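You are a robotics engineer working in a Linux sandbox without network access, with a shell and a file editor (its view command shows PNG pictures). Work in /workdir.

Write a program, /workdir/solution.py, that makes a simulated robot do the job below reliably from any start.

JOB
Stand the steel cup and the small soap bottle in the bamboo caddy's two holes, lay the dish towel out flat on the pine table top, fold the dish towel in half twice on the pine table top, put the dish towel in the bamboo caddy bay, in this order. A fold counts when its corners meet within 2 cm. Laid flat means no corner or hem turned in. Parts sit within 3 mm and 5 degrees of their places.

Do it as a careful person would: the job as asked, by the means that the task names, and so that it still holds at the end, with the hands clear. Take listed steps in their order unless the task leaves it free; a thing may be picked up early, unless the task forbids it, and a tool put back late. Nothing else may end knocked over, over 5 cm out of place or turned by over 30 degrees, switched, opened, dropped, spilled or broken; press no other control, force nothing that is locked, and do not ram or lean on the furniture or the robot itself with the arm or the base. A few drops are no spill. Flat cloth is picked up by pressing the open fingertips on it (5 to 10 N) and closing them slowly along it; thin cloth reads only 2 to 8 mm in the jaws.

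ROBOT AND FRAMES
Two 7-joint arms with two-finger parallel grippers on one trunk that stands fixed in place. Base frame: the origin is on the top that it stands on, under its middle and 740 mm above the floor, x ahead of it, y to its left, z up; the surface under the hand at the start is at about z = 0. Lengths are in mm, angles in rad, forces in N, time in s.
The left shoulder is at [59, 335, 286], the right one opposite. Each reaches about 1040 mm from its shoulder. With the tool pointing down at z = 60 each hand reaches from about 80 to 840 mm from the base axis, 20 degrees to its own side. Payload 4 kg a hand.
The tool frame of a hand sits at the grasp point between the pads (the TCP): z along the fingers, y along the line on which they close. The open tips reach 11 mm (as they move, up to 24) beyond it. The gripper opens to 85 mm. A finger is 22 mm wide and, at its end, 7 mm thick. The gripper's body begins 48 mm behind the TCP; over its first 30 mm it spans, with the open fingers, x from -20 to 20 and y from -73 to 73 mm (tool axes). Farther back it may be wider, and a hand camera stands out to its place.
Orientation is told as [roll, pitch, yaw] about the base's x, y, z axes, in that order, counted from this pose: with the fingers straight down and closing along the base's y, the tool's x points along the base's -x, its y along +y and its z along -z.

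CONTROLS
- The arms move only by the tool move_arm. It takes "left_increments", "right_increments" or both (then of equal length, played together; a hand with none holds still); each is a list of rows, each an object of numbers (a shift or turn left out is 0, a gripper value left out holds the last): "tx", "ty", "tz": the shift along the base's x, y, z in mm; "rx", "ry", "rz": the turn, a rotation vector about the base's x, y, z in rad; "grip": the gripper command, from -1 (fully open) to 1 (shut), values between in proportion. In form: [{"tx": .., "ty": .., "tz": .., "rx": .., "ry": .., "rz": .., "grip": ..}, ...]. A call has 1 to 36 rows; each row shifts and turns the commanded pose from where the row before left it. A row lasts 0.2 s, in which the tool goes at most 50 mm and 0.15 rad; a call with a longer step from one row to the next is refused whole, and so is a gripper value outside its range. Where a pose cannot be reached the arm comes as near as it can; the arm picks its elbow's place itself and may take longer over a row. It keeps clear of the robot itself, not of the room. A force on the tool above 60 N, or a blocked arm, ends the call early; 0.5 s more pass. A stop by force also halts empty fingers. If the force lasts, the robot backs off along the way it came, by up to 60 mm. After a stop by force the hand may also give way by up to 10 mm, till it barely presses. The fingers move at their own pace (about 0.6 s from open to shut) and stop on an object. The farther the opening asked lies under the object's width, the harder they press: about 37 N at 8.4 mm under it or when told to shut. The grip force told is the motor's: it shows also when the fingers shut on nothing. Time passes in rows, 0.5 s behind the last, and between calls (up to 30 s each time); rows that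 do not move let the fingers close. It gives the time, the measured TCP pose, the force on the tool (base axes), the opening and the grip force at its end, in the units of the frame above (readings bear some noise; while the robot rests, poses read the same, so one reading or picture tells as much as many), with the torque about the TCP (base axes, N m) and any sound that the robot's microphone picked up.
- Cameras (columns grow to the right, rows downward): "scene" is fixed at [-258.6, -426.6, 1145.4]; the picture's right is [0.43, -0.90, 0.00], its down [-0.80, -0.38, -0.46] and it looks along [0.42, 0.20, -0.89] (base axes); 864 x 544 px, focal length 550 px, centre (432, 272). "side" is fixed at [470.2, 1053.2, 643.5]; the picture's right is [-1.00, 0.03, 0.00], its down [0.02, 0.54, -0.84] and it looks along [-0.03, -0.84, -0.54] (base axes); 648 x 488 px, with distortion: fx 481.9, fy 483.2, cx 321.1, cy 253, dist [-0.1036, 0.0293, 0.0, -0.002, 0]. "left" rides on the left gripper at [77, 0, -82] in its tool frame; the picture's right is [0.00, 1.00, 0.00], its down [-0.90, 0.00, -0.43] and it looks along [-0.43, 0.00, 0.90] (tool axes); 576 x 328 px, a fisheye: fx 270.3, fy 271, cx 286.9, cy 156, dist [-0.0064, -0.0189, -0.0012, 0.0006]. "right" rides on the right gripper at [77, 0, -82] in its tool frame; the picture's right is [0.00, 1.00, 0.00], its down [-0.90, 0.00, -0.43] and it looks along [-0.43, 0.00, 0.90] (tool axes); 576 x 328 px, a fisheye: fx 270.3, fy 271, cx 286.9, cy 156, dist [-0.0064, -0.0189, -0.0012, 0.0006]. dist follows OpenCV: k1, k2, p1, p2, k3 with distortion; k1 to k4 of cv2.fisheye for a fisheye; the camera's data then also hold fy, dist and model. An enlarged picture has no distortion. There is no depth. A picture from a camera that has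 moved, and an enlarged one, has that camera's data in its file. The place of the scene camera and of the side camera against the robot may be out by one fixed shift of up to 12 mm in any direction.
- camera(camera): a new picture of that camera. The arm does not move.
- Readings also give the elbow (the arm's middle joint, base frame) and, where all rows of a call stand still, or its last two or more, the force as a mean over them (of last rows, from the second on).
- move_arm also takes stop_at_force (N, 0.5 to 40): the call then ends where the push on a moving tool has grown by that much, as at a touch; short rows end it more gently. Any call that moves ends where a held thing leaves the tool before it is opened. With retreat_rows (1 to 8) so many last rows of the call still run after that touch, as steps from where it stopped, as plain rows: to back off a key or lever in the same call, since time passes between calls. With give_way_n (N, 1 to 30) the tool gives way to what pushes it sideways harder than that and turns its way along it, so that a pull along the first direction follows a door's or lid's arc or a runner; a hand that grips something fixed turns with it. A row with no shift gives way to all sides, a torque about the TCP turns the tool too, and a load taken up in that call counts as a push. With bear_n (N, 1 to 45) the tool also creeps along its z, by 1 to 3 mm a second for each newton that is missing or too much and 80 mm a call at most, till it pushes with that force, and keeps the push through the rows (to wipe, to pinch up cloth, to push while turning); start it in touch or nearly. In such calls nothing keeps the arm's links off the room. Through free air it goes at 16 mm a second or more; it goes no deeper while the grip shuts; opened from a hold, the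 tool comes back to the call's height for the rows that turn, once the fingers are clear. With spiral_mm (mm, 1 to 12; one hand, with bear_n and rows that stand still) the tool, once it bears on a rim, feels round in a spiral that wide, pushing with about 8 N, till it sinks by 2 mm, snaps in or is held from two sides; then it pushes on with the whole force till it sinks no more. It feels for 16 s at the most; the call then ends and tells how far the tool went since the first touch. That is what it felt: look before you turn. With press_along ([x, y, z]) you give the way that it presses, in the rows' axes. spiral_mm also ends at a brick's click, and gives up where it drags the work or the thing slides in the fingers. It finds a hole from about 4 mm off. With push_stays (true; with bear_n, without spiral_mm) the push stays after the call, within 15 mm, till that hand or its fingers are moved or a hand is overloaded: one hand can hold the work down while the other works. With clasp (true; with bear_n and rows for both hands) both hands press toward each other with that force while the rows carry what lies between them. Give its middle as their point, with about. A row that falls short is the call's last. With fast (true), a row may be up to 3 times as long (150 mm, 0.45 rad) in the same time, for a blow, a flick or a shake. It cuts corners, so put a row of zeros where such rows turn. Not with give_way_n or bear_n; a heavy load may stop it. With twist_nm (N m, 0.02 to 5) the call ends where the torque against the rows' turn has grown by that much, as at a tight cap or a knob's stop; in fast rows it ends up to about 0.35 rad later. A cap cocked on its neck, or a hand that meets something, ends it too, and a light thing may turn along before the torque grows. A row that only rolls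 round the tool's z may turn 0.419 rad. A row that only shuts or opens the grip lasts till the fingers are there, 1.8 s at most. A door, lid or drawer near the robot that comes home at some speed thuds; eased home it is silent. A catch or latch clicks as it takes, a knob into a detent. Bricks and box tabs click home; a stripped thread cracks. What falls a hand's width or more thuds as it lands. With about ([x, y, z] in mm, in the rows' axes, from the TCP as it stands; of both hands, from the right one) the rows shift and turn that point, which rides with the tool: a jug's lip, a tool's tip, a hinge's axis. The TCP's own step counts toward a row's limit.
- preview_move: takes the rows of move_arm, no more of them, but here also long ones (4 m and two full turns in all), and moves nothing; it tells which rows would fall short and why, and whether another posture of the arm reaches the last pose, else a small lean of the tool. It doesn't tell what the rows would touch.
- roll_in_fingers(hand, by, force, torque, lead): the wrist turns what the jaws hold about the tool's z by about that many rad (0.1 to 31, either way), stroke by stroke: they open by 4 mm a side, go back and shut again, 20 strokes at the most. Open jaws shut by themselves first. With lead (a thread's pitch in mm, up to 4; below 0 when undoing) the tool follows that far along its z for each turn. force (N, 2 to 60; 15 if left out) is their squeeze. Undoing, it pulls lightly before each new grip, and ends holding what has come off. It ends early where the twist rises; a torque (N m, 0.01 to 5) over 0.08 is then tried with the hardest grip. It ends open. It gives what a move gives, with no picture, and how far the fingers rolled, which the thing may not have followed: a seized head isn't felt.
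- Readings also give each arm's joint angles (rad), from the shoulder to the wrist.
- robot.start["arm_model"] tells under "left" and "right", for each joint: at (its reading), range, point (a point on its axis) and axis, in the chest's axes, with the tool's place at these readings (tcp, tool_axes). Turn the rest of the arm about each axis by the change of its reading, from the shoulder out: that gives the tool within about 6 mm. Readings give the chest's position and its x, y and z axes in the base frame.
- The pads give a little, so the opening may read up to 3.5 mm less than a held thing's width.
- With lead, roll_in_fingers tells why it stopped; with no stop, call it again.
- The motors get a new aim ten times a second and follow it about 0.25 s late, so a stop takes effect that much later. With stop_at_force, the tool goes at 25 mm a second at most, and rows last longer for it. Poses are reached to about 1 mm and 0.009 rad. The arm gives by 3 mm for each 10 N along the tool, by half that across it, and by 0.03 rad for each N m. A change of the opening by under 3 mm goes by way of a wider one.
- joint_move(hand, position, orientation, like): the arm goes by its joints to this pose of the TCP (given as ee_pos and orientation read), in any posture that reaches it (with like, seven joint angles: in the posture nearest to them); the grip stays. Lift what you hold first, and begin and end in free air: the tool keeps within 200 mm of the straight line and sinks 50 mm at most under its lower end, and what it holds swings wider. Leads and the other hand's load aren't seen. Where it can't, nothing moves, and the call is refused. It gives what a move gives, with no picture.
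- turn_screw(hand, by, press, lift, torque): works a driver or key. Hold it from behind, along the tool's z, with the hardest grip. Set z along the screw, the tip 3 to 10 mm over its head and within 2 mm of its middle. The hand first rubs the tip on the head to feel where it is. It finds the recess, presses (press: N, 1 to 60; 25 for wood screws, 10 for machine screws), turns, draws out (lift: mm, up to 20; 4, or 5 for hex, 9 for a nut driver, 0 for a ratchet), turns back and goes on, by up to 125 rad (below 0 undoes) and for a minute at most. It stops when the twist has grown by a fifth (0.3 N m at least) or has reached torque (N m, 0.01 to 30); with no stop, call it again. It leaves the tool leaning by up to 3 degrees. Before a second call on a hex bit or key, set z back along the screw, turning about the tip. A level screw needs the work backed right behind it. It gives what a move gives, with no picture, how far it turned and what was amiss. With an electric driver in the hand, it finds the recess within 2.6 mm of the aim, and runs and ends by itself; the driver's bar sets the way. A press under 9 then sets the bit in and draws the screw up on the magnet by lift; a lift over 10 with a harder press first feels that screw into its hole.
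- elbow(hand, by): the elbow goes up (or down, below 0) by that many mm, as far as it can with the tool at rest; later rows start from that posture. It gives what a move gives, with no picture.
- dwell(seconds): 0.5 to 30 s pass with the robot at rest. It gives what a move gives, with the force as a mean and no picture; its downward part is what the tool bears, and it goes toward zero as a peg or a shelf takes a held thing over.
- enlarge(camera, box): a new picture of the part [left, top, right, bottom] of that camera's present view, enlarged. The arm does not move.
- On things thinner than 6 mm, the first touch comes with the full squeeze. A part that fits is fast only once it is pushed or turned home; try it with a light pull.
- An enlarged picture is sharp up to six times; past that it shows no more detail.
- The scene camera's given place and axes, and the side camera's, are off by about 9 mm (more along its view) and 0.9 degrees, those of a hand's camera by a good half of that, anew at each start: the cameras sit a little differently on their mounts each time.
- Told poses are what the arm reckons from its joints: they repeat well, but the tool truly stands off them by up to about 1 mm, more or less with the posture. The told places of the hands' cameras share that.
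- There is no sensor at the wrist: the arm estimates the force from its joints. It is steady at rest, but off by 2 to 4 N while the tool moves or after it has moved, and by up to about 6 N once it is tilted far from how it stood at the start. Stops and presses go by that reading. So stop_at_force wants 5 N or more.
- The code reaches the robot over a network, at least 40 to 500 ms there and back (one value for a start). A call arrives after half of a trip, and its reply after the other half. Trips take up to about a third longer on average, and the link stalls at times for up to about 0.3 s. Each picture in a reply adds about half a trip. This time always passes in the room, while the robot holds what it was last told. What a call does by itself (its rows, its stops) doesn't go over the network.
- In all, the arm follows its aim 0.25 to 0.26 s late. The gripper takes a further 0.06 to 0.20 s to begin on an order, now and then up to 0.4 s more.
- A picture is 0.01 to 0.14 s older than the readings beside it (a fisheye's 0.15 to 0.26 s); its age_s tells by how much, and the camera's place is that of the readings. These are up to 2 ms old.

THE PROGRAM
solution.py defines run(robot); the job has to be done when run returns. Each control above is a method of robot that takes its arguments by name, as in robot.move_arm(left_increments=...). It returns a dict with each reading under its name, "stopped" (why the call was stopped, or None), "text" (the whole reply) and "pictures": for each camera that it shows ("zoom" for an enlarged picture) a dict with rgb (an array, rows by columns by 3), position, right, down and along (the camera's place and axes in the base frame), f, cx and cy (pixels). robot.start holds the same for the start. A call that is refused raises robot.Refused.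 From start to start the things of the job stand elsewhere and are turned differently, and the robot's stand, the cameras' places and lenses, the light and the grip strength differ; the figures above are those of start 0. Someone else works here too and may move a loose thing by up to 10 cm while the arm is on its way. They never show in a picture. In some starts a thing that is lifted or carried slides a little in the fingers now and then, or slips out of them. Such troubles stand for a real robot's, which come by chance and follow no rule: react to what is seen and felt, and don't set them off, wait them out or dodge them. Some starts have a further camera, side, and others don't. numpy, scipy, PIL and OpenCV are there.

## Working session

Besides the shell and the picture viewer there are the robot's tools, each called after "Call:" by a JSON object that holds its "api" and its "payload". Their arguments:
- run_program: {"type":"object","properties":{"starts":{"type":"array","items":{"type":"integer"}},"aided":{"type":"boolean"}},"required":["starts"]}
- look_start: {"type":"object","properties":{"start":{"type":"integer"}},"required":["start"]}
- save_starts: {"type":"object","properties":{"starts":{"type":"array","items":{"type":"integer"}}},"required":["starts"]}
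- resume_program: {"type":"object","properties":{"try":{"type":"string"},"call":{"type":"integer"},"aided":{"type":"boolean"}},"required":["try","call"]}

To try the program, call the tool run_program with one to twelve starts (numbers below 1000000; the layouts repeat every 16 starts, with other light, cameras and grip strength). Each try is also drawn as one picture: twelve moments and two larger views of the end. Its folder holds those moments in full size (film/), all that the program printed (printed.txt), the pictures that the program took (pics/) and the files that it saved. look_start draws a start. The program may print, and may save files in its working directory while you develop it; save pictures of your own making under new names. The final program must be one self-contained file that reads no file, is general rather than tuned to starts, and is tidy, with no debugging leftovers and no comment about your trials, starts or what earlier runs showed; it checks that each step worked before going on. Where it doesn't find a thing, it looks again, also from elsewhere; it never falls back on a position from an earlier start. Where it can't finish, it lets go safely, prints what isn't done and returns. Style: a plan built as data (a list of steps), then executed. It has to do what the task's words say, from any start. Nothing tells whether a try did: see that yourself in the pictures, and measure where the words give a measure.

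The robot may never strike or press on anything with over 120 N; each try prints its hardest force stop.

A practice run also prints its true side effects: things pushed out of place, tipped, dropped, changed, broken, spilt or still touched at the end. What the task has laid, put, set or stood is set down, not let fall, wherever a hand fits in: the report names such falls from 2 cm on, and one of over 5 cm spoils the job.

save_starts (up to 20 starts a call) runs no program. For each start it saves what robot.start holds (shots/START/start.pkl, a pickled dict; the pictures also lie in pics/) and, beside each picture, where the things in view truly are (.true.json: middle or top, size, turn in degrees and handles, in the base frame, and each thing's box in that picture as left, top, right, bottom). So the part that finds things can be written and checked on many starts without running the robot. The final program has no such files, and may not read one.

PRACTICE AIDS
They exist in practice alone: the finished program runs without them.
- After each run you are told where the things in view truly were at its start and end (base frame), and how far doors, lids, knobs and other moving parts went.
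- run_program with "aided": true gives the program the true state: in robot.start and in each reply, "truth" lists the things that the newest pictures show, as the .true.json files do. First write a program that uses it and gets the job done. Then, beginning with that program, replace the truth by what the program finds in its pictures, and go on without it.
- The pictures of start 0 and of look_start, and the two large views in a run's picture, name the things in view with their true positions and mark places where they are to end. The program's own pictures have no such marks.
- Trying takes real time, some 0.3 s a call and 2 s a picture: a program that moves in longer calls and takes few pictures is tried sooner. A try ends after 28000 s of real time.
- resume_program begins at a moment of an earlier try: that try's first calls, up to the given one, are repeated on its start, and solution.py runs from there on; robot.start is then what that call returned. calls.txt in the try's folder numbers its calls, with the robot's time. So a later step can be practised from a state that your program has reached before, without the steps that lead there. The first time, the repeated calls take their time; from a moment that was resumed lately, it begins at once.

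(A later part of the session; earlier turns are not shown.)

```bash
cd /workdir; cat dev/p0_head.py dev/p1_motion.py
```

```text
"""Stow the cup and the soap bottle in the caddy, then spread, fold and stow the dish towel.

Lengths are in mm and angles in rad, in the robot's base frame.
"""
from dataclasses import dataclass, field
from itertools import combinations, product

import cv2
import numpy as np
from scipy import ndimage
from scipy.optimize import least_squares, minimize
from scipy.spatial.transform import Rotation

HANDS = ("left", "right")
SIDES = {"left": 1.0, "right": -1.0}
UP, AHEAD = np.array([0.0, 0.0, 1.0]), np.array([1.0, 0.0])


class Trouble(Exception):
    """A step did not work out."""


# ---------------------------------------------------------------- geometry

def unit(v):
    v = np.asarray(v, float)
    return v / np.maximum(np.linalg.norm(v, axis=-1, keepdims=True), 1e-9)


def dist(a, b):
    return float(np.linalg.norm(np.subtract(a, b)))


def at(xy, z):
    return np.array([xy[0], xy[1], z], float)


def bearing(v):
    return float(np.arctan2(v[1], v[0]))


def toward(angle):
    return np.array([np.cos(angle), np.sin(angle)])


def across(v):
    return np.array([-v[1], v[0]], float)


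def wrap(angle):
    return (angle + np.pi) % (2 * np.pi) - np.pi


def turn(rotvec):
    return Rotation.from_rotvec(rotvec).as_matrix()


def turn_between(a, b):
    return Rotation.from_matrix(b @ np.swapaxes(a, -1, -2)).as_rotvec()


def grip_frame(heading, lean=0.0):
    """Fingers down, the camera's side at `heading`, the fingertips swung to that side by `lean`."""
    return turn(UP * heading) @ np.diag([1.0, -1.0, -1.0]) @ turn([0.0, lean, 0.0])


def tipped(frame, direction, angle):
    """The frame with its fingertips swung by `angle` toward a level direction."""
    return turn(at(across(unit(direction)), 0) * -angle) @ frame


@dataclass
class Pose:
    p: np.ndarray
    R: np.ndarray
    gap: float = None

    def shifted(self, by, gap=None):
        return Pose(self.p + np.asarray(by, float), self.R, gap)

    def at_height(self, z, gap=None):
        return Pose(at(self.p, z), self.R, gap)


def steps_between(a, b, stride, swing):
    spin = np.linalg.norm(turn_between(a.R, b.R))
    return max(1, int(np.ceil(dist(a.p, b.p) / stride)), int(np.ceil(spin / swing)))


def blend(a, b, count):
    spin = turn_between(a.R, b.R)
    return [Pose(a.p + (b.p - a.p) * k / count, turn(spin * k / count) @ a.R, b.gap)
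            for k in range(1, count + 1)]


def densify(path, stride=45.0, swing=0.2):
    dense = [path[0]]
    for a, b in zip(path, path[1:]):
        dense += blend(a, b, steps_between(a, b, stride, swing))
    return dense


# ---------------------------------------------------------------- the arms and the room

FULL_GAP = 85.0
MOST_TWIST = 1.9
JOINT_MARGINS = np.array([0.25, 0.25, 0.25, 0.04, 0.25, 0.2, 0.25])
HAND_BALLS = np.array([
    [0, 0, -68, 36], [0, 0, -110, 42], [0, 0, -160, 48], [0, 0, -215, 48], [0, 0, -265, 48],
    [77, 0, -86, 22], [45, 0, -115, 22], [55, 25, -165, 26], [55, -25, -165, 26],
    [0, -14, -40, 17], [0, 14, -40, 17], [0, -4, 6, 11], [0, 4, 6, 11]], float)
NO_LOAD = HAND_BALLS[0]
FINGER_SIDES = np.r_[np.zeros(len(HAND_BALLS) - 3), -1, 1, -1, 1]
MAST_BALLS = np.array([[-0.27 * max(z - 130, 0), 0, z, 45] for z in range(40, 760, 70)]
                      + [[-113, 0, 830, 75]], float)


class Chain:
    """The kinematics of one arm, for many postures at once."""

    def __init__(self, model, chest):
        self.zero = np.array(model["at"])
        self.low, self.high = np.array(model["range"]).T
        self.points = np.array(model["point"]) + chest
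        self.axes = unit(model["axis"])
        self.skew = np.cross(np.eye(3), self.axes[:, None, :])
        self.tcp = np.array(model["tcp"]) + chest
        self.tool = Rotation.from_matrix(np.array(model["tool_axes"]).T).as_matrix()
        self.load = NO_LOAD

    def forward(self, q):
        change = (q - self.zero)[..., None, None]
        local = np.eye(3) + np.sin(change) * self.skew + (1 - np.cos(change)) * (self.skew @ self.skew)
        R, shift = np.tile(np.eye(3), (len(q), 1, 1)), np.zeros((len(q), 3))
        points, axes = np.empty((2, len(q), 7, 3))
        for j, point in enumerate(self.points):
            points[:, j], axes[:, j] = R @ point + shift, R @ self.axes[j]
            R = R @ local[:, j]
            shift = points[:, j] - R @ point
        return points, axes, R @ self.tcp + shift, R @ self.tool

    def solve(self, q, pose, rounds):
        """Least-norm steps toward a pose, as the arm takes them; gives postures and misses in mm."""
        for k in range(rounds + 1):
            points, axes, tcp, R = self.forward(q)
            error = np.hstack([(pose.p - tcp) / 1000, turn_between(R, pose.R)])
            if k == rounds:
                break
            J = np.concatenate([np.cross(axes, tcp[:, None] - points) / 1000, axes], axis=2)
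            gram = np.swapaxes(J, 1, 2) @ J + 2e-4 * np.eye(6)
            step = (J @ np.linalg.solve(gram, error[..., None]))[..., 0]
            q = q + step / np.maximum(1, np.abs(step).max(axis=1, keepdims=True) / 0.5)
        return q, np.linalg.norm(error * [1000, 1000, 1000, 200, 200, 200], axis=1)

    def postures(self, pose):
        """Postures that reach a pose, with the elbow swung from one side over the top to the other."""
        shoulder, wrist = self.points[1], pose.p - dist(self.tcp, self.points[5]) * pose.R[:, 2]
        upper, fore = dist(self.points[3], shoulder), dist(self.points[5], self.points[3])
        line, span = unit(wrist - shoulder), dist(wrist, shoulder)
        along, top = (upper ** 2 - fore ** 2 + span ** 2) / (2 * span), unit(UP - line[2] * line)
        around = toward(np.linspace(-1.4, 1.4, 29)).T @ [top, np.cross(line, top)]
        elbows = shoulder + along * line + np.sqrt(max(upper ** 2 - along ** 2, 1)) * around
        q = np.tile([0, 0.6, 0, 1.5, 0, 1.0, 0], (len(elbows), 1))
        for j in range(7):
            points, axes, _, R = self.forward(q)
            have, want = ((points[:, 3] - shoulder, elbows - shoulder), (points[:, 5] - points[:, 3], wrist - points[:, 3]),
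                          (R[..., 2], pose.R[:, 2]), (R[..., 0], pose.R[:, 0]))[j // 2]
            have, want = np.cross(axes[:, j], have), np.cross(axes[:, j], want)
            q[:, j] += np.arctan2((np.cross(have, want) * axes[:, j]).sum(axis=1), (have * want).sum(axis=1))
        q, miss = self.solve(q, pose, 4)
        q = wrap(np.r_[q[miss < 1], q[miss < 1] * [1, -1, 1, 1, 1, 1, 1] + [np.pi, 0, np.pi, 0, 0, 0, 0]])
        return q[(self.slack(q) > 0) & (np.abs(q[:, 2]) < MOST_TWIST)]

    def slack(self, q):
        """How far the joints stay from where the arm begins to dodge their ends."""
        return (np.minimum(q - self.low, self.high - q) - JOINT_MARGINS).min(axis=1)

    def follow(self, q, poses):
        """The postures that the arm passes along poses (poses, postures, joints), and its worst misses."""
        trail, miss = [], 0
        for pose in poses:
            q, off = self.solve(q, pose, 2)
            trail.append(q)
            miss = np.maximum(miss, off)
        return np.array(trail), miss

    def balls(self, q, gap):
        """Balls that cover the arm and its load: middles (postures, balls, 3) and radii; the last four are the fingers."""
        points, _, tcp, R = self.forward(q)
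        shoulder, elbow, wrist = points[:, 1], points[:, 3], points[:, 5]
        links = [shoulder + (elbow - shoulder) * k for k in (0.4, 0.6, 0.8, 1.0)]
        links += [elbow + (wrist - elbow) * k for k in (0.25, 0.5, 0.75, 1.0)]
        parts = np.r_[[self.load], HAND_BALLS]
        hand = parts[:, :3] + np.reshape(gap, (-1, 1, 1)) / 2 * FINGER_SIDES[:, None] * [0, 1, 0]
        middles = np.concatenate([np.stack(links, 1), tcp[:, None] + hand @ np.swapaxes(R, 1, 2)], axis=1)
        return middles, np.r_[52, 52, 54, 58, 52, 48, 48, 54, parts[:, 3]]


@dataclass
class Room:
    """The two walls at the table, the wall cabinet with its lamp over it, and what stands on it."""
    back: float
    right: float
    things: dict = field(default_factory=dict)

    CABINET_DEPTH, CABINET_HEIGHT = 402.0, 676.0
    LAMP_FROM_WALL, LAMP_HALF, LAMP_HEIGHT = 360.0, 25.0, 660.0
    DOOR_FROM_CORNER, DOOR_FRAME = 630.0, 30.0

    def clearance(self, middles, radii, but=None):
        x, y, z = np.moveaxis(middles, -1, 0)
        under, before = self.CABINET_HEIGHT - z, self.back - self.CABINET_DEPTH - x
        beside, behind = y - self.right - self.DOOR_FRAME, x - self.back + self.DOOR_FROM_CORNER
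        lamp = outside(self.LAMP_HEIGHT - z, np.abs(self.back - self.LAMP_FROM_WALL - x) - self.LAMP_HALF)
        gaps = [self.back - x, y - self.right, outside(under, before), outside(beside, behind), lamp]
        for middle, axis, half, rounding, top in (self.things[name] for name in self.things if name != but):
            off = middles[..., :2] - middle
            level = outside(np.abs(off @ axis) - half[0], np.abs(off @ across(axis)) - half[1]) - rounding
            gaps.append(outside(level, z - top))
        free = np.min(gaps, axis=0) - radii
        free[:, :-4] = np.minimum(free[:, :-4], z[:, :-4] - radii[:-4])
        return free.min(axis=1)

    def put(self, name, middle, top, half=(0, 0), axis=(1, 0), rounding=0.0):
        self.things[name] = (np.array(middle[:2], float), np.array(axis, float), half, rounding, top)


def outside(a, b):
    """The signed distance from a corner whose faces lie at the signed distances a and b."""
    return np.hypot(np.maximum(a, 0), np.maximum(b, 0)) + np.minimum(np.maximum(a, b), 0)


def ball_gap(middles, radii, others, other_radii):
    apart = np.linalg.norm(middles[..., :, None, :] - others[..., None, :, :], axis=-1)
    return (apart - radii[:, None] - other_radii).min(axis=(-1, -2))


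class Body:
    """Moves the two arms and keeps them clear of the room."""

    def __init__(self, robot):
        self.robot, self.state, self.room, self.target = robot, robot.start, None, None
        chest = np.array(robot.start["chest position"])
        self.chains = {hand: Chain(robot.start["arm_model"][hand], chest) for hand in HANDS}
        self.random = np.random.default_rng(0)

    def pose(self, hand):
        R = Rotation.from_euler("xyz", self.state[hand + "_orientation"]).as_matrix() @ np.diag([-1.0, 1, -1])
        return Pose(np.array(self.state[hand + "_ee_pos"], float), R)

    def joints(self, hand):
        return np.array([self.state[hand + "_joint angles"]], float)

    def gap(self, hand):
        return self.state[hand + "_finger_gap"]

    def force(self, hand):
        return np.array(self.state[hand + "_wrist_force"], float)

    def call(self, control, **arguments):
        try:
            self.state = getattr(self.robot, control)(**arguments)
        except self.robot.Refused as refusal:
            raise Trouble(f"{control} was refused: {refusal}") from refusal
        return self.state["stopped"]

    def balls(self, hand):
        return self.chains[hand].balls(self.joints(hand), self.gap(hand))

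    def clearance(self, hand, q, gap=None, alone=False):
        """How far an arm keeps from the room, the mast and, unless `alone`, the other arm and the thing it is after."""
        middles, radii = self.chains[hand].balls(q, self.gap(hand) if gap is None else gap)
        free = np.minimum(self.room.clearance(middles, radii, self.target if alone else None),
                          ball_gap(middles, radii, MAST_BALLS[:, :3], MAST_BALLS[:, 3]) - 10)
        if not alone:
            free = np.minimum(free, ball_gap(middles, radii, *self.balls(other_hand(hand))) - 10)
        return free

    def gaps(self, hand, poses):
        gaps = [self.gap(hand)]
        for pose in poses:
            gaps.append(gaps[-1] if pose.gap is None else pose.gap)
        return np.array(gaps[1:], float)

    def rate(self, hand, q, path, later=()):
        """The merit of each posture for a path, and for poses to come `later`, when the other arm has moved.

        Below zero it will not do.
        """
        chain, poses = self.chains[hand], densify([*path, *later])
        trail, miss = chain.follow(q, poses)
        flat, gaps = trail.reshape(-1, 7), np.repeat(self.gaps(hand, poses), len(q))
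        now = len(densify(path)) * len(q)
        free = self.clearance(hand, flat[:now], gaps[:now])
        if later:
            free = np.r_[free, self.clearance(hand, flat[now:], gaps[now:], alone=True)]
        points, _, tcp, _ = chain.forward(flat)
        own_side = SIDES[hand] * points[:, 3, 1] - np.minimum(SIDES[hand] * tcp[:, 1] - 120, 190)
        merit = np.min([free, own_side, 600 * chain.slack(flat)], axis=0).reshape(trail.shape[:2]).min(axis=0)
        return np.minimum(np.minimum(merit, 150 - 50 * miss), 40.0)

    def best_posture(self, hand, path, later=()):
        q = self.chains[hand].postures(path[0])
        if not len(q):
            return -1000.0, None
        merit = self.rate(hand, q, path, later)
        best = np.argmax(merit - 2 * np.abs(q[:, 2]) - 2 * np.abs(q - self.joints(hand)).sum(axis=1))
        return float(merit[best]), q[best]

    def choose(self, hand, plans, enough=20.0):
        """Of plans (path, later poses, ...), the first that leaves enough room, or else the roomiest."""
        best = (0.0, None)
        for plan in plans:
            merit = self.best_posture(hand, *plan[:2])[0]
            if merit > best[0]:
                best = (merit, plan)
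            if merit >= enough:
                break
        return best[1]

    def go_to_any(self, hand, poses):
        """Go to one of these poses, if possible to one of the first few by a straight move; False if to none."""
        poses = list(poses)
        for pose in poses[:32]:
            if self.can_glide(hand, [pose], (), 12.0):
                self.move({hand: [pose]}, rest=2)
                return True
        plan = self.choose(hand, (([pose], ()) for pose in poses))
        if plan:
            self.reach(hand, *plan)
        return plan is not None

    def reach(self, hand, path, later=()):
        """Go through free air to the start of a path, in a posture that suits all of it."""
        merit, goal = self.best_posture(hand, path, later)
        if merit < 0:
            raise Trouble(f"the {hand} hand has no room at {np.round(path[0].p)}")
        if not self.can_glide(hand, path, later, min(merit, 20.0) - 3):
            self.swing(hand, goal)
        self.move({hand: path[:1]}, rest=2)

    def can_glide(self, hand, path, later, merit):
        """Whether a straight move of the tool is clear and leaves a posture that suits the path."""
        here, q = self.pose(hand), self.joints(hand)
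        if np.linalg.norm(turn_between(here.R, path[0].R)) > 2.6:
            return False
        if self.rate(hand, q, [here, path[0]])[0] < max(min(merit, self.clearance(hand, q)[0] - 3), 0):
            return False
        q = self.chains[hand].follow(q, densify([here, path[0]]))[0][-1]
        return self.rate(hand, q, path, later)[0] >= max(merit, 0) and abs(q[0, 2]) < MOST_TWIST

    def swing(self, hand, goal):
        """Go by the joints to a posture; where the robot declines a way, try another."""
        for attempt in range(6):
            try:
                for q in self.route(hand, self.joints(hand)[0], goal, detour=attempt > 0):
                    _, _, tcp, R = self.chains[hand].forward(q[None])
                    angles = Rotation.from_matrix(R[0] @ np.diag([-1.0, 1, -1])).as_euler("xyz")
                    stopped = self.call("joint_move", hand=hand, position=tcp[0].tolist(),
                                        orientation=angles.tolist(), like=q.tolist())
                    if stopped or np.abs(self.joints(hand) - q).max() > 0.35:
                        raise Trouble(f"the {hand} arm left its way: {stopped}")
                return
            except Trouble:
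                if attempt == 5:
                    raise

    def route(self, hand, start, goal, detour):
        """Postures to pass on a clear way between two postures, the goal included."""
        chain, ends = self.chains[hand], np.array([start, goal])
        at_ends, lowest = self.clearance(hand, ends) - 3, min(*chain.forward(ends)[2][:, 2], 90.0) - 5

        def clear(a, b, margin, steps=12):
            trail = np.linspace(*np.broadcast_arrays(a, b), steps, axis=1).reshape(-1, 7)
            needed = np.minimum((at_ends + 12 * np.linalg.norm(trail[:, None] - ends, axis=-1)).min(axis=1), margin)
            good = (self.clearance(hand, trail) >= needed) & (chain.forward(trail)[2][:, 2] >= lowest)
            return good.reshape(-1, steps).all(axis=1)

        if not detour and clear(ends[:1], ends[1:], 15, 24)[0]:
            return self.hops(chain, start, goal)
        for spread, count, margin in ((0.25, 100, 15), (0.5, 300, 15), (0.3, 300, 5), (0.7, 800, 5), (0.5, 800, 0)):
            vias = start + (goal - start) * self.random.random((count, 1)) + spread * self.random.normal(size=(count, 7))
            vias = np.clip(vias, chain.low + JOINT_MARGINS, chain.high - JOINT_MARGINS)
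            vias = vias[clear(vias, vias, margin, 1)]
            firsts, lasts = (vias[clear(end, vias, margin)] for end in ends)
            ways = np.array([(start, a, b, goal) for a, b in product(firsts[:100], lasts[:100])]).reshape(-1, 4, 7)
            legs = np.linalg.norm(np.diff(ways, axis=1), axis=-1)
            ways = ways[np.argsort((legs + (legs > 0)).sum(axis=1))[:300]]
            for way in ways[clear(ways[:, 1], ways[:, 2], margin)]:
                if clear(way[:-1], way[1:], margin - 3, 30).all():
                    return [q for a, b in zip(way, way[1:]) if dist(a, b) for q in self.hops(chain, a, b)]
        raise Trouble(f"the {hand} arm finds no clear way")

    @staticmethod
    def hops(chain, a, b):
        """Cuts a straight way of the joints into hops over which the tool strays little."""
        for count in range(1, 9):
            tcp = chain.forward(np.linspace(a, b, 2 * count + 1))[2]
            if np.linalg.norm(tcp[1::2] - (tcp[:-1:2] + tcp[2::2]) / 2, axis=1).max() < 45:
                break
        return list(np.linspace(a, b, count + 1)[1:])

    def lay_out(self, paths, stride=45.0, swing=0.14):
        """The poses of both hands, row by row, from where they stand."""
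        poses = {hand: [self.pose(hand)] for hand in paths}
        for goals in zip(*paths.values()):
            count = max(steps_between(poses[hand][-1], goal, stride, swing) for hand, goal in zip(paths, goals))
            for hand, goal in zip(paths, goals):
                poses[hand] += blend(poses[hand][-1], goal, count)
        return poses

    def snag(self, hand, poses):
        """Why a hand cannot go along these poses, if there is a reason."""
        trail, miss = self.chains[hand].follow(self.joints(hand), poses)
        free = self.clearance(hand, trail[:, 0], self.gaps(hand, poses), alone=True)
        if miss[0] > 8:
            return f"the {hand} hand would fall short"
        if free.min() < min(free[0], 0) - 4:
            return f"the {hand} arm would touch something near {np.round(poses[np.argmin(free)].p)}"
        return None

    def objection(self, poses):
        """Why the hands should not go along these poses, if there is a reason."""
        balls = {hand: self.balls(hand) for hand in HANDS}
        for hand, way in poses.items():
            snag = self.snag(hand, way)
            if snag:
                return snag
            trail = self.chains[hand].follow(self.joints(hand), way)[0]
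            balls[hand] = self.chains[hand].balls(trail[:, 0], self.gaps(hand, way))
        apart = ball_gap(*balls["left"], *balls["right"])
        return "the arms would meet" if apart.min() < min(apart[0], 8) - 4 else None

    def move_somehow(self, choices, count=None, **options):
        """Makes the first of these moves that can be made, as far as its first `count` poses.

        Each choice lists, for each hand, paths that do equally well.
        """
        for choice in choices:
            paths = {hand: next((path for path in ways if not self.snag(hand, densify([self.pose(hand), *path]))), None)
                     for hand, ways in choice.items()}
            if all(paths.values()) and not self.objection(self.lay_out(paths)):
                return self.move({hand: path[:count] for hand, path in paths.items()}, **options)
        raise Trouble("the arms have no room to go on")

    def move(self, paths, stride=45.0, swing=0.14, rest=0, **options):
        """Lead one hand or both through poses; tells why the move was stopped, if it was."""
        poses = self.lay_out(paths, stride, swing)
        objection = self.objection(poses)
        if objection:
            raise Trouble(objection)
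        rows = {hand: [row_between(a, b) for a, b in zip(way, way[1:])] + [{"tx": 0.0}] * rest
                for hand, way in poses.items()}
        stopped = self.play(rows, **options)
        if not options:
            if stopped:
                raise Trouble(stopped)
            for hand, way in poses.items():
                if dist(self.pose(hand).p, way[-1].p) > 12:
                    raise Trouble(f"the {hand} hand fell short of {np.round(way[-1].p)}")
        return stopped

    def play(self, rows, **options):
        for first in range(0, len(next(iter(rows.values()))), 36):
            chunk = {hand + "_increments": r[first:first + 36] for hand, r in rows.items()}
            stopped = self.call("move_arm", **chunk, **options)
            if stopped:
                return stopped
        return None

    def set_gap(self, hands, gap):
        self.play({hand: [{"grip": grip_for(gap)}] for hand in hands})


def row_between(a, b):
    row = dict(zip(("tx", "ty", "tz", "rx", "ry", "rz"), np.r_[b.p - a.p, turn_between(a.R, b.R)].tolist()))
    return row if b.gap is None else {**row, "grip": grip_for(b.gap)}


def tip_reach(gap):
    """How far the fingertips reach beyond the TCP."""
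    return 11 + 13.5 * np.sqrt(1 - np.clip(gap / FULL_GAP, 0, 1) ** 2)


def grip_for(gap):
    return float(np.clip(1 - 2 * gap / FULL_GAP, -1, 1))


def other_hand(hand):
    return HANDS[1 - HANDS.index(hand)]
```

```bash
cd /workdir; cat dev/p7_towel.py
```

```text
# ---------------------------------------------------------------- holding cloth

CORNER_INSET, RISE, LAYER = 14.0, 70.0, 2.0
SWEEP_GAP, SWEEP_LENGTH = 48.0, 62.0


def tips_at(xy, z, R, gap=0.0):
    """The pose that has the fingertips over a point, with their lowest edge at the height z."""
    tilt = 8 * abs(R[2, 0]) + (gap / 2 + 5) * abs(R[2, 1])
    return Pose(at(xy, z + tilt) - tip_reach(gap) * R[:, 2], R, gap)


def levelled(R):
    """The upright frame nearest to this one."""
    axis = np.cross(R[:, 2], -UP)
    return turn(unit(axis) * np.arccos(np.clip(-R[2, 2], -1, 1))) @ R


def with_rise(poses):
    return [*poses, poses[-1].shifted(RISE * UP, FULL_GAP)]


def sweeping(xy, z, R, way, lean):
    """Poses in which the hinder one of the open fingers strokes a hem that was turned back out again."""
    return [tips_at(xy, z, R, SWEEP_GAP), tips_at(xy + SWEEP_LENGTH * way, z, tipped(R, way, lean), SWEEP_GAP)]


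@dataclass(frozen=True)
class Bite:
    """How far inside an edge the inner finger comes down, and by how much the outer one stands lower."""
    depth: float
    step: float

    @property
    def gap(self):
        return self.depth + 7


HEM_BITE, DOUBLE_BITE, STACK_BITE = Bite(42, 0), Bite(48, 3), Bite(55, 5)


@dataclass
class Pinch:
    """A hold across an edge of the cloth; the inner finger stays in its place while the outer one closes."""
    hand: str
    edge: np.ndarray
    inward: np.ndarray
    heading: float
    lean: float
    bite: Bite

    def middle(self):
        return self.edge + self.bite.depth * self.inward

    def closing(self, gap, z=0.0):
        R = tipped(grip_frame(self.heading, self.lean), self.inward, self.bite.step / (max(gap, 14) + 7))
        return tips_at(self.middle() - gap / 2 * self.inward, z, R, gap)

    def approach(self):
        down = self.closing(self.bite.gap)
        return [down.shifted(-95 * down.R[:, 2], FULL_GAP), down.shifted(18 * UP, down.gap), down]

    def turned(self, inward):
        """The upright frame in which the held cloth runs from the fingers in this direction."""
        return grip_frame(self.heading + wrap(bearing(inward) - bearing(self.inward)))


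def pinches(hand, edge, inward, bite=HEM_BITE):
    """The ways of pinching an edge at a point, the squarest first."""
    for skew, lean in ((0, 0), (0, 0.25), (0, -0.25), (0, 0.5), (0, -0.5), (0.35, 0.3), (-0.35, 0.3),
                       (0.35, -0.3), (-0.35, -0.3), (0.35, 0.55), (-0.35, 0.55)):
        angle = bearing(inward) + skew
        for heading in sorted(wrap(angle + np.array([-0.5, 0.5]) * np.pi), key=lambda h: abs(h - 0.3 * SIDES[hand])):
            yield Pinch(hand, edge, toward(angle), heading, lean, bite)


class ClothHands:
    """Looks at the towel, pinches it and lets it go."""

    def __init__(self, site):
        self.site, self.body, self.eyes = site, site.body, site.eyes
        self.spot, self.cloth = None, None

    @property
    def home(self):
        """The middle of the near hem of the towel where it is laid out."""
        beside_caddy = self.site.caddy.place(CADDY_HALF * [[1, 1], [1, -1], [-1, 1], [-1, -1]])[:, 1].max()
        return np.array([min(self.body.room.back - TOWEL_WIDTH - 80, 320.0), max(beside_caddy + TOWEL_LENGTH / 2 + 50, 0.0)])

    def park(self, hand, farther=0.0):
        """Takes a hand out of the way, to its own side."""
        body, here, middle = self.body, self.body.pose(hand), self.home[1] + SIDES[hand] * farther
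        if SIDES[hand] * (here.p[1] - middle) > 290 and here.p[2] > 150:
            return
        headings = sorted(HEADINGS, key=lambda h: abs(wrap(h - bearing(here.R[:, 0]))))
        if not body.go_to_any(hand, (Pose(np.array([x, middle + SIDES[hand] * y, 180.0]),
                                          tipped(grip_frame(heading), AHEAD, 0.2), FULL_GAP)
                                     for heading, y, x in product(headings, (310, 360), (460, 400, 520)))):
            raise Trouble(f"the {hand} hand finds no place to wait")

    def rough_spots(self):
        """Places at which to look for the towel, the likeliest first."""
        room = self.body.room
        if self.spot is not None:
            yield self.spot
        cloth = Cloth([View(self.body.robot.camera(camera="scene")["pictures"]["scene"])], room)
        if cloth.area > 1500:
            yield cloth.middle()
        for behind, beside in product((280, 480), (950, 650, 350)):
            yield np.array([room.back - behind, room.right + beside])

    def survey(self, height=410.0):
        """Looks at the towel from above, from more places if it does not show whole."""
        for spot in self.rough_spots():
            hand, views = "left" if spot[1] > self.home[1] - 170 else "right", []
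            self.park(other_hand(hand))
            for _ in range(4):
                views.append(self.eyes.look(hand, spot, height))
                cloth = Cloth(views, self.body.room)
                hidden = cloth.cut_off() if cloth.area > 3000 else []
                if len(hidden) < 4:
                    break
                spot = hidden[np.argmax(np.linalg.norm(hidden - spot, axis=1))]
                spot = spot + 90 * unit(cloth.middle() - spot)
            if cloth.area > 3000:
                self.spot, self.cloth = cloth.middle(), cloth
                return cloth
        raise Trouble("the towel is not in sight")

    def holds(self, hand):
        return 0.6 < self.body.gap(hand) < 25

    def check_holds(self, hands):
        if not all(self.holds(hand) for hand in hands):
            raise Trouble("the towel is not in the fingers")

    def tips(self, hand):
        here = self.body.pose(hand)
        return here.p + tip_reach(self.body.gap(hand)) * here.R[:, 2]

    def plan(self, hand, ways):
        """Of the ways (pinch, poses after it, ...), the first with room for the arm; None if there is none."""
        plan = self.body.choose(hand, ((way[0].approach(), with_rise(way[1]), way) for way in ways), enough=12)
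        return plan and plan[2]

    def touch(self, hand, down):
        """Lowers the fingertips onto the table or the cloth."""
        self.body.move({hand: [down.shifted(18 * UP, down.gap)]}, stride=30)
        if not self.body.move({hand: [down.shifted(-8 * UP)]}, stride=5, stop_at_force=6):
            raise Trouble("the fingertips met no table")

    def take(self, pinch, later, *_):
        """Pinches an edge after a close look at it; gives how far from its expected place it lay."""
        body, hand = self.body, pinch.hand
        body.reach(hand, pinch.approach(), with_rise(later))
        shift = self.cloth.shift_to(Cloth([self.eyes.picture(hand)], body.room), pinch.edge)
        note("take", hand, pinch.edge.round(), round(pinch.heading, 1), pinch.lean, shift)
        if shift is None:
            raise Trouble("the towel has moved")
        pinch.edge = pinch.edge + shift
        self.touch(hand, pinch.approach()[-1])
        poses = [pinch.closing(gap) for gap in np.linspace(pinch.bite.gap, 0, 10)]
        rows = [{**row_between(a, b), "tz": 0.0} for a, b in zip(poses, poses[1:])]
        body.play({hand: [{"tx": 0.0}] + rows}, bear_n=7, press_along=[0, 0, -1])
        body.play({hand: [{"tz": 6.0}, {"tz": 6.0}, {"tx": 0.0}]})
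        note("gap", body.gap(hand))
        self.check_holds([hand])
        return shift

    def release(self, hands, way=None, z=None):
        """Opens the fingers and rises; with a `way`, after stroking the held edge out along it at the height z."""
        body, places = self.body, {hand: self.tips(hand)[:2] for hand in hands}
        body.play({hand: [{"grip": grip_for(gap)} for gap in np.linspace(0, SWEEP_GAP, 5)[1:]] for hand in hands})
        if way is not None:
            body.move_somehow([{hand: [with_rise(sweeping(places[hand], z, body.pose(hand).R, way, lean))
                                       for lean in (0.0, 0.15, 0.3, 0.45)] for hand in hands}], 2, stride=8)
        body.move({hand: [body.pose(hand).shifted(30 * UP), body.pose(hand).shifted(RISE * UP, FULL_GAP)]
                   for hand in hands}, stride=25)

    def let_go(self):
        """Sets down whatever the hands still hold, and lifts them clear."""
        body = self.body
        holding = [hand for hand in HANDS if self.holds(hand)]
        if any(self.tips(hand)[2] > 30 for hand in holding):
            def lowered(hand, ahead):
                xy, R = self.tips(hand)[:2], body.pose(hand).R
                if ahead:
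                    xy = self.home + [ahead, xy[1] - self.home[1] if len(holding) > 1 else SIDES[hand] * 150]
                return [[tips_at(xy, 8, frame)] for frame in (levelled(R), R)]

            body.move_somehow(({hand: lowered(hand, ahead) for hand in holding} for ahead in (80, 170, 0)), stride=25)
        for hand in HANDS:
            if body.gap(hand) < FULL_GAP - 5 or body.pose(hand).p[2] < 80:
                body.set_gap([hand], 45)
                here = body.pose(hand)
                body.move({hand: [here.at_height(max(here.p[2], 120), FULL_GAP)]})

    def brush(self, start, end, clear):
        """Strokes over the cloth with the shut fingertips, `clear` above where they touch it at the start."""
        body, way = self.body, unit(end - start)

        def plans(hand):
            for lean, heading in product((0.0, 0.2, -0.2, 0.4), sorted(wrap(bearing(way) + np.arange(4) * np.pi / 2), key=abs)):
                down = tips_at(start, 0, grip_frame(heading, lean))
                yield [down.shifted(90 * UP, 0.0), down], with_rise([down.shifted(at(end - start, 0))])

        for hand in sorted(HANDS, key=lambda hand: -SIDES[hand] * (start[1] - self.home[1])):
            plan = body.choose(hand, plans(hand), 10)
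            if not plan:
                self.park(other_hand(hand))
                plan = body.choose(hand, plans(hand), 10)
            if plan:
                body.reach(hand, *plan)
                self.touch(hand, plan[0][1])
                here = body.pose(hand).shifted(clear * UP)
                body.move({hand: [here, here.shifted(at(end - start, 0))]}, stride=7)
                body.move({hand: [body.pose(hand).shifted(30 * UP), body.pose(hand).shifted(90 * UP, FULL_GAP)]}, stride=30)
                return


# ---------------------------------------------------------------- spreading the towel

HANG_HEIGHT = TOWEL_WIDTH + 15


def beside_corner(corner):
    """The point of the long hem at which a corner is held."""
    return corner.p + (CORNER_INSET + 1.5 * np.clip(corner.blunt - 5, 0, 12) * (corner.blunt < 60)) * corner.long


def faults(sides):
    """The corners of an open towel that do not lie flat."""
    found = []
    for side, end in product(range(2), repeat=2):
        corner, across_it, along_it = sides[side][end], sides[1 - side][end], sides[side][1 - end]
        narrow = dist(corner.p, across_it.p) < TOWEL_WIDTH - 12 and corner.score < across_it.score + 0.15
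        short = dist(corner.p, along_it.p) < TOWEL_LENGTH - 14
        if narrow or short or corner.blunt > 7 or corner.score < 0.4:
            found.append(corner)
    return found


class Spreader:
    """Lays the towel out flat."""

    def __init__(self, hands):
        self.hands, self.body = hands, hands.body

    def spread(self):
        hands, laid, brushed = self.hands, False, False
        for _ in range(V['rounds']):
            cloth = hands.survey()
            share, sides = cloth.area / (TOWEL_LENGTH * TOWEL_WIDTH), cloth.sides()
            wrong = faults(sides)
            watch("spread", cloth, sides, wrong)
            if laid and share > 0.95 and not wrong:
                return
            try:
                if laid and share > 0.88 and not brushed:
                    brushed = True
                    for corner in wrong:
                        inward = unit(corner.long + corner.short)
                        note("brush", corner.p.round())
                        hands.brush(corner.p + 66 * inward, corner.p - 20 * inward, V['brush'])
                    continue
                order = sides[::-1] if laid else sorted(sides, key=lambda side: -sum(c.score - c.blunt / 40 for c in side))
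                brushed, laid = False, share > 0.45 and any(self.lay(side, sides[side is sides[0]]) for side in order)
                if not laid:
                    self.pull(cloth)
            except Trouble as trouble:
                note("TROUBLE", trouble)
                hands.let_go()
        raise Trouble("the towel does not lie flat")

    def pull(self, cloth):
        """Draws one side of the towel across the table, which opens a heap."""
        hands, middle, home = self.hands, cloth.middle(), self.hands.home
        hand = "right" if middle[1] > home[1] + 60 else "left"
        way, outline = unit(home + [160, 380 if hand == "left" else -200] - middle), cloth.outline()
        goal, lead = middle + V['pull'] * way, (outline @ way).max()
        choices = [(c.p @ way - lead + 150 * c.score - 40, pinches(hand, beside_corner(c), c.short)) for c in cloth.corners(0.5)]
        for angle in (0, 0.4, -0.4, 0.8, -0.8):
            outward = toward(bearing(way) + angle)
            tip = outline[np.argmax(outline @ outward)]
            choices.append((tip @ way - lead, pinches(hand, tip, -outward)))

        def plans():
            for _, ways in sorted(choices, key=lambda choice: -choice[0]):
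                for pinch in ways:
                    frame = pinch.turned(pinch.inward - way)
                    yield pinch, [pinch.closing(0, 40), tips_at((pinch.middle() + goal) / 2, V['pullz'], frame),
                                  tips_at(goal - 40 * way, 40, frame), tips_at(goal, 8, frame)]

        hands.park(other_hand(hand), 170 * (hand == "right"))
        plan = hands.plan(hand, plans())
        if plan is None:
            raise Trouble("no side of the towel is in reach")
        note("pull", hand, goal.round())
        hands.take(*plan)
        self.body.move({hand: plan[1]}, stride=25)
        hands.release([hand])
        hands.spot = goal - 200 * way

    def laying(self, hand, heading, half, leans):
        """Poses that hang the towel before the wall, draw it toward the robot onto the table and sweep its hem out."""
        end, y = self.hands.home + [HEM_BITE.depth, SIDES[hand] * half]
        far, (high, low, last) = min(end + TOWEL_WIDTH + 60, self.body.room.back - 32), leans
        marks = ((far - 30, HANG_HEIGHT + 10, high), (far, HANG_HEIGHT - 20, high), (end + 50, 25, low + 0.2), (end, 8, low))
        poses = [tips_at((x, y), z, tipped(grip_frame(heading), AHEAD, angle)) for x, z, angle in marks]
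        return poses + sweeping(np.array([end, y]), LAYER, poses[-1].R, -AHEAD, last)

    def lifting(self, hand, heading, half, over):
        """The pose in which the hanging towel leaves the table over this place."""
        return tips_at(over + [0, SIDES[hand] * half], HANG_HEIGHT, tipped(grip_frame(heading), AHEAD, 0.9))

    def plan_lay(self, hand, corner, half, over):
        """A pinch at a corner, the poses after it and the heading at which to hold the hem; None if out of reach."""
        def plans():
            for pinch in pinches(hand, beside_corner(corner), corner.short):
                heading = -SIDES[hand] * np.pi / 2 * np.sign(toward(pinch.heading) @ corner.long)
                for leans in ((1.05, 0.0, 0.0), (1.05, -0.15, 0.2)):
                    yield pinch, [pinch.closing(0, 50), self.lifting(hand, heading, half, over),
                                  *self.laying(hand, heading, 191, leans)], heading

        return self.hands.plan(hand, plans())

    def lay(self, side, other_side):
        """Lifts the towel by two tips, draws the hem between them taut and lays it down; False if they are out of reach."""
        hands, body = self.hands, self.body
        if side[0].p[1] - side[1].p[1] < 150:
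            return False
        hands.park("left")
        half, at_wall = min(dist(*map(beside_corner, side)) / 2 - 15, 170), np.array([body.room.back - 70, hands.home[1]])
        trailing = np.minimum((other_side[0].p + other_side[1].p) / 2, [at_wall[0], np.inf])
        for share in (0.9, 0.6, 0.3, 0.0):
            over = at_wall + share * (trailing - at_wall)
            plans = {hand: self.plan_lay(hand, corner, half, over) for hand, corner in zip(HANDS, side)}
            if all(plans.values()):
                break
        else:
            return False
        turned_over = (side[0].short + side[1].short)[0] < 0
        note("lay", "far" if turned_over else "near", share)
        hands.take(*plans["left"])
        plans["right"] = self.plan_lay("right", side[1], half, over) or plans["right"]
        hands.take(*plans["right"])

        def ways(hand, half, first, before=()):
            for low, last, high in product((0.0, -0.15, -0.3), (0.0, 0.2), (1.05, 0.85, 1.2)):
                yield with_rise([*before, *self.laying(hand, plans[hand][2], half, (high, low, last))[first:]])

        body.move_somehow(({hand: ways(hand, half, 0, plans[hand][1][:lifts]) for hand in HANDS} for lifts in (2, 1)),
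                          -6, stride=30)
        body.move({hand: [body.pose(hand).shifted([0, SIDES[hand] * (196 - half), 0])] for hand in HANDS},
                  stride=4, stop_at_force=5.5)
        half = (hands.tips("left")[1] - hands.tips("right")[1]) / 2
        note("taut", round(2 * half))
        hands.check_holds(HANDS)
        body.move_somehow([{hand: ways(hand, half - 3, 1) for hand in HANDS}], -3, stride=20)
        hands.release(HANDS, -AHEAD if turned_over else None, V['sweep'])
        hands.spot = hands.home + [TOWEL_WIDTH / 2, 0]
        return True


# ---------------------------------------------------------------- folding and stowing the towel

def folding(pinch, goal, z, end_lean):
    """Poses that carry a pinched edge over the towel to the place `goal`."""
    way, half = unit(goal - pinch.edge), dist(goal, pinch.edge) / 2
    end, top = goal - pinch.bite.depth * way, 0.88 * (half - pinch.bite.depth)
    marks = ((pinch.middle() + 8 * way, 22, 0), (goal - half * way, top, 0.5), (end - 25 * way, z + 22, 1), (end, z, 1))
    return [tips_at(xy, height, tipped(pinch.turned(way), way, share * end_lean)) for xy, height, share in marks]


class Folder:
    """Folds the towel and puts it into the caddy."""

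    def __init__(self, hands):
        self.hands, self.body = hands, hands.body

    def fold(self, moves, bite, layers):
        """Carries edges over to their goals; `moves` gives each hand's edge and goal."""
        hands, z = self.hands, 2 * layers * LAYER

        def plans(hand, edge, goal):
            for pinch, lean in product(pinches(hand, edge, unit(goal - edge), bite), (0.0, 0.15, 0.3)):
                path = folding(pinch, goal, z + 6, lean)
                yield pinch, [*path, *sweeping(goal - bite.depth * unit(goal - edge), z, path[-1].R, unit(goal - edge), lean)], lean

        found = {hand: hands.plan(hand, plans(hand, *move)) for hand, move in moves.items()}
        if not all(found.values()):
            return False
        paths = {}
        for hand, (pinch, later, lean) in found.items():
            paths[hand] = folding(pinch, moves[hand][1] + hands.take(pinch, later), z + 6, lean)
        self.body.move(paths, stride=16, rest=1)
        hands.check_holds(moves)
        hands.release(list(moves), unit(sum(goal - edge for edge, goal in moves.values())), z + V['sweep'] - 2)
        return True

    def fold_once(self):
        """Folds the far hem onto the near one."""
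        hands = self.hands
        near, far = hands.cloth.sides()
        hands.park("left")
        moves = {hand: tuple(c.p + CORNER_INSET * c.long for c in pair) for hand, *pair in zip(HANDS, far, near)}
        if not self.fold(moves, HEM_BITE, 1):
            raise Trouble("the towel's corners are out of reach")
        hands.spot = (3 * (near[0].p + near[1].p) + far[0].p + far[1].p) / 8
        cloth = hands.survey()
        watch("fold1", cloth, cloth.sides(), [])

    def fold_again(self):
        """Folds the left end onto the right one."""
        hands = self.hands
        near, far = hands.cloth.sides()
        left, right = (a.p + V['inset2'] * unit(b.p - a.p) for a, b in zip(near, far))
        hands.park("left")
        if not self.fold({"right": (left, right)}, DOUBLE_BITE, 2):
            raise Trouble("the towel's end is out of reach")
        hands.spot = (3 * (near[1].p + far[1].p) + near[0].p + far[0].p) / 8
        cloth = hands.survey(330)
        watch("fold2", cloth, cloth.sides(), [])

    def stow(self):
        """Lifts the folded towel by its spine and lays it into the bay, open end first."""
        hands, body, site = self.hands, self.body, self.hands.site
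        cloth, bite = hands.cloth, Bite(V['stow'], 5)
        near, far = cloth.sides()
        inward = unit(near[1].p + far[1].p - near[0].p - far[0].p)
        spine, hanging = cloth.edge_at(cloth.middle(), -inward), TOWEL_LENGTH / 2 - bite.depth
        hands.park("left")
        way = toward(site.caddy.yaw) * np.sign(np.cos(site.caddy.yaw))
        tail = site.caddy.place(BAY_MIDDLE) - TOWEL_LENGTH / 4 * way

        def plans():
            for pinch, lean, low in product(pinches("right", spine, inward, bite), (0.0, 0.3, -0.3), (0.0, -0.2)):
                frame = pinch.turned(-way)
                yield pinch, [pinch.closing(0, 25), tips_at(pinch.middle() + 0.5 * hanging * inward, 0.65 * hanging, pinch.turned(inward)),
                              tips_at(pinch.middle() + 0.9 * hanging * inward, hanging + 70, tipped(pinch.turned(inward), AHEAD, lean)),
                              tips_at(tail + 30 * way, hanging + 70, tipped(frame, way, lean)),
                              tips_at(tail + 4 * way, hanging + 16, tipped(frame, way, lean)),
                              tips_at(tail + 0.55 * hanging * way, 0.62 * hanging, tipped(frame, way, low)),
                              tips_at(tail + hanging * way, CADDY_FLOOR + V['stowz'], frame)]

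        body.target = "caddy"
        plan = hands.plan("right", plans())
        if plan is None:
            raise Trouble("the folded towel is out of reach")
        hands.take(*plan)
        body.move({"right": plan[1][:4]}, stride=22, rest=3)
        watch("hang", None, None, None)
        hands.check_holds(["right"])
        body.move({"right": plan[1][4:]}, stride=14, rest=1)
        hands.release(["right"])
        body.target = None
        hands.spot = site.caddy.place(BAY_MIDDLE)
        cloth = hands.survey(330)
        watch("stow", cloth, cloth.sides(), [])
```

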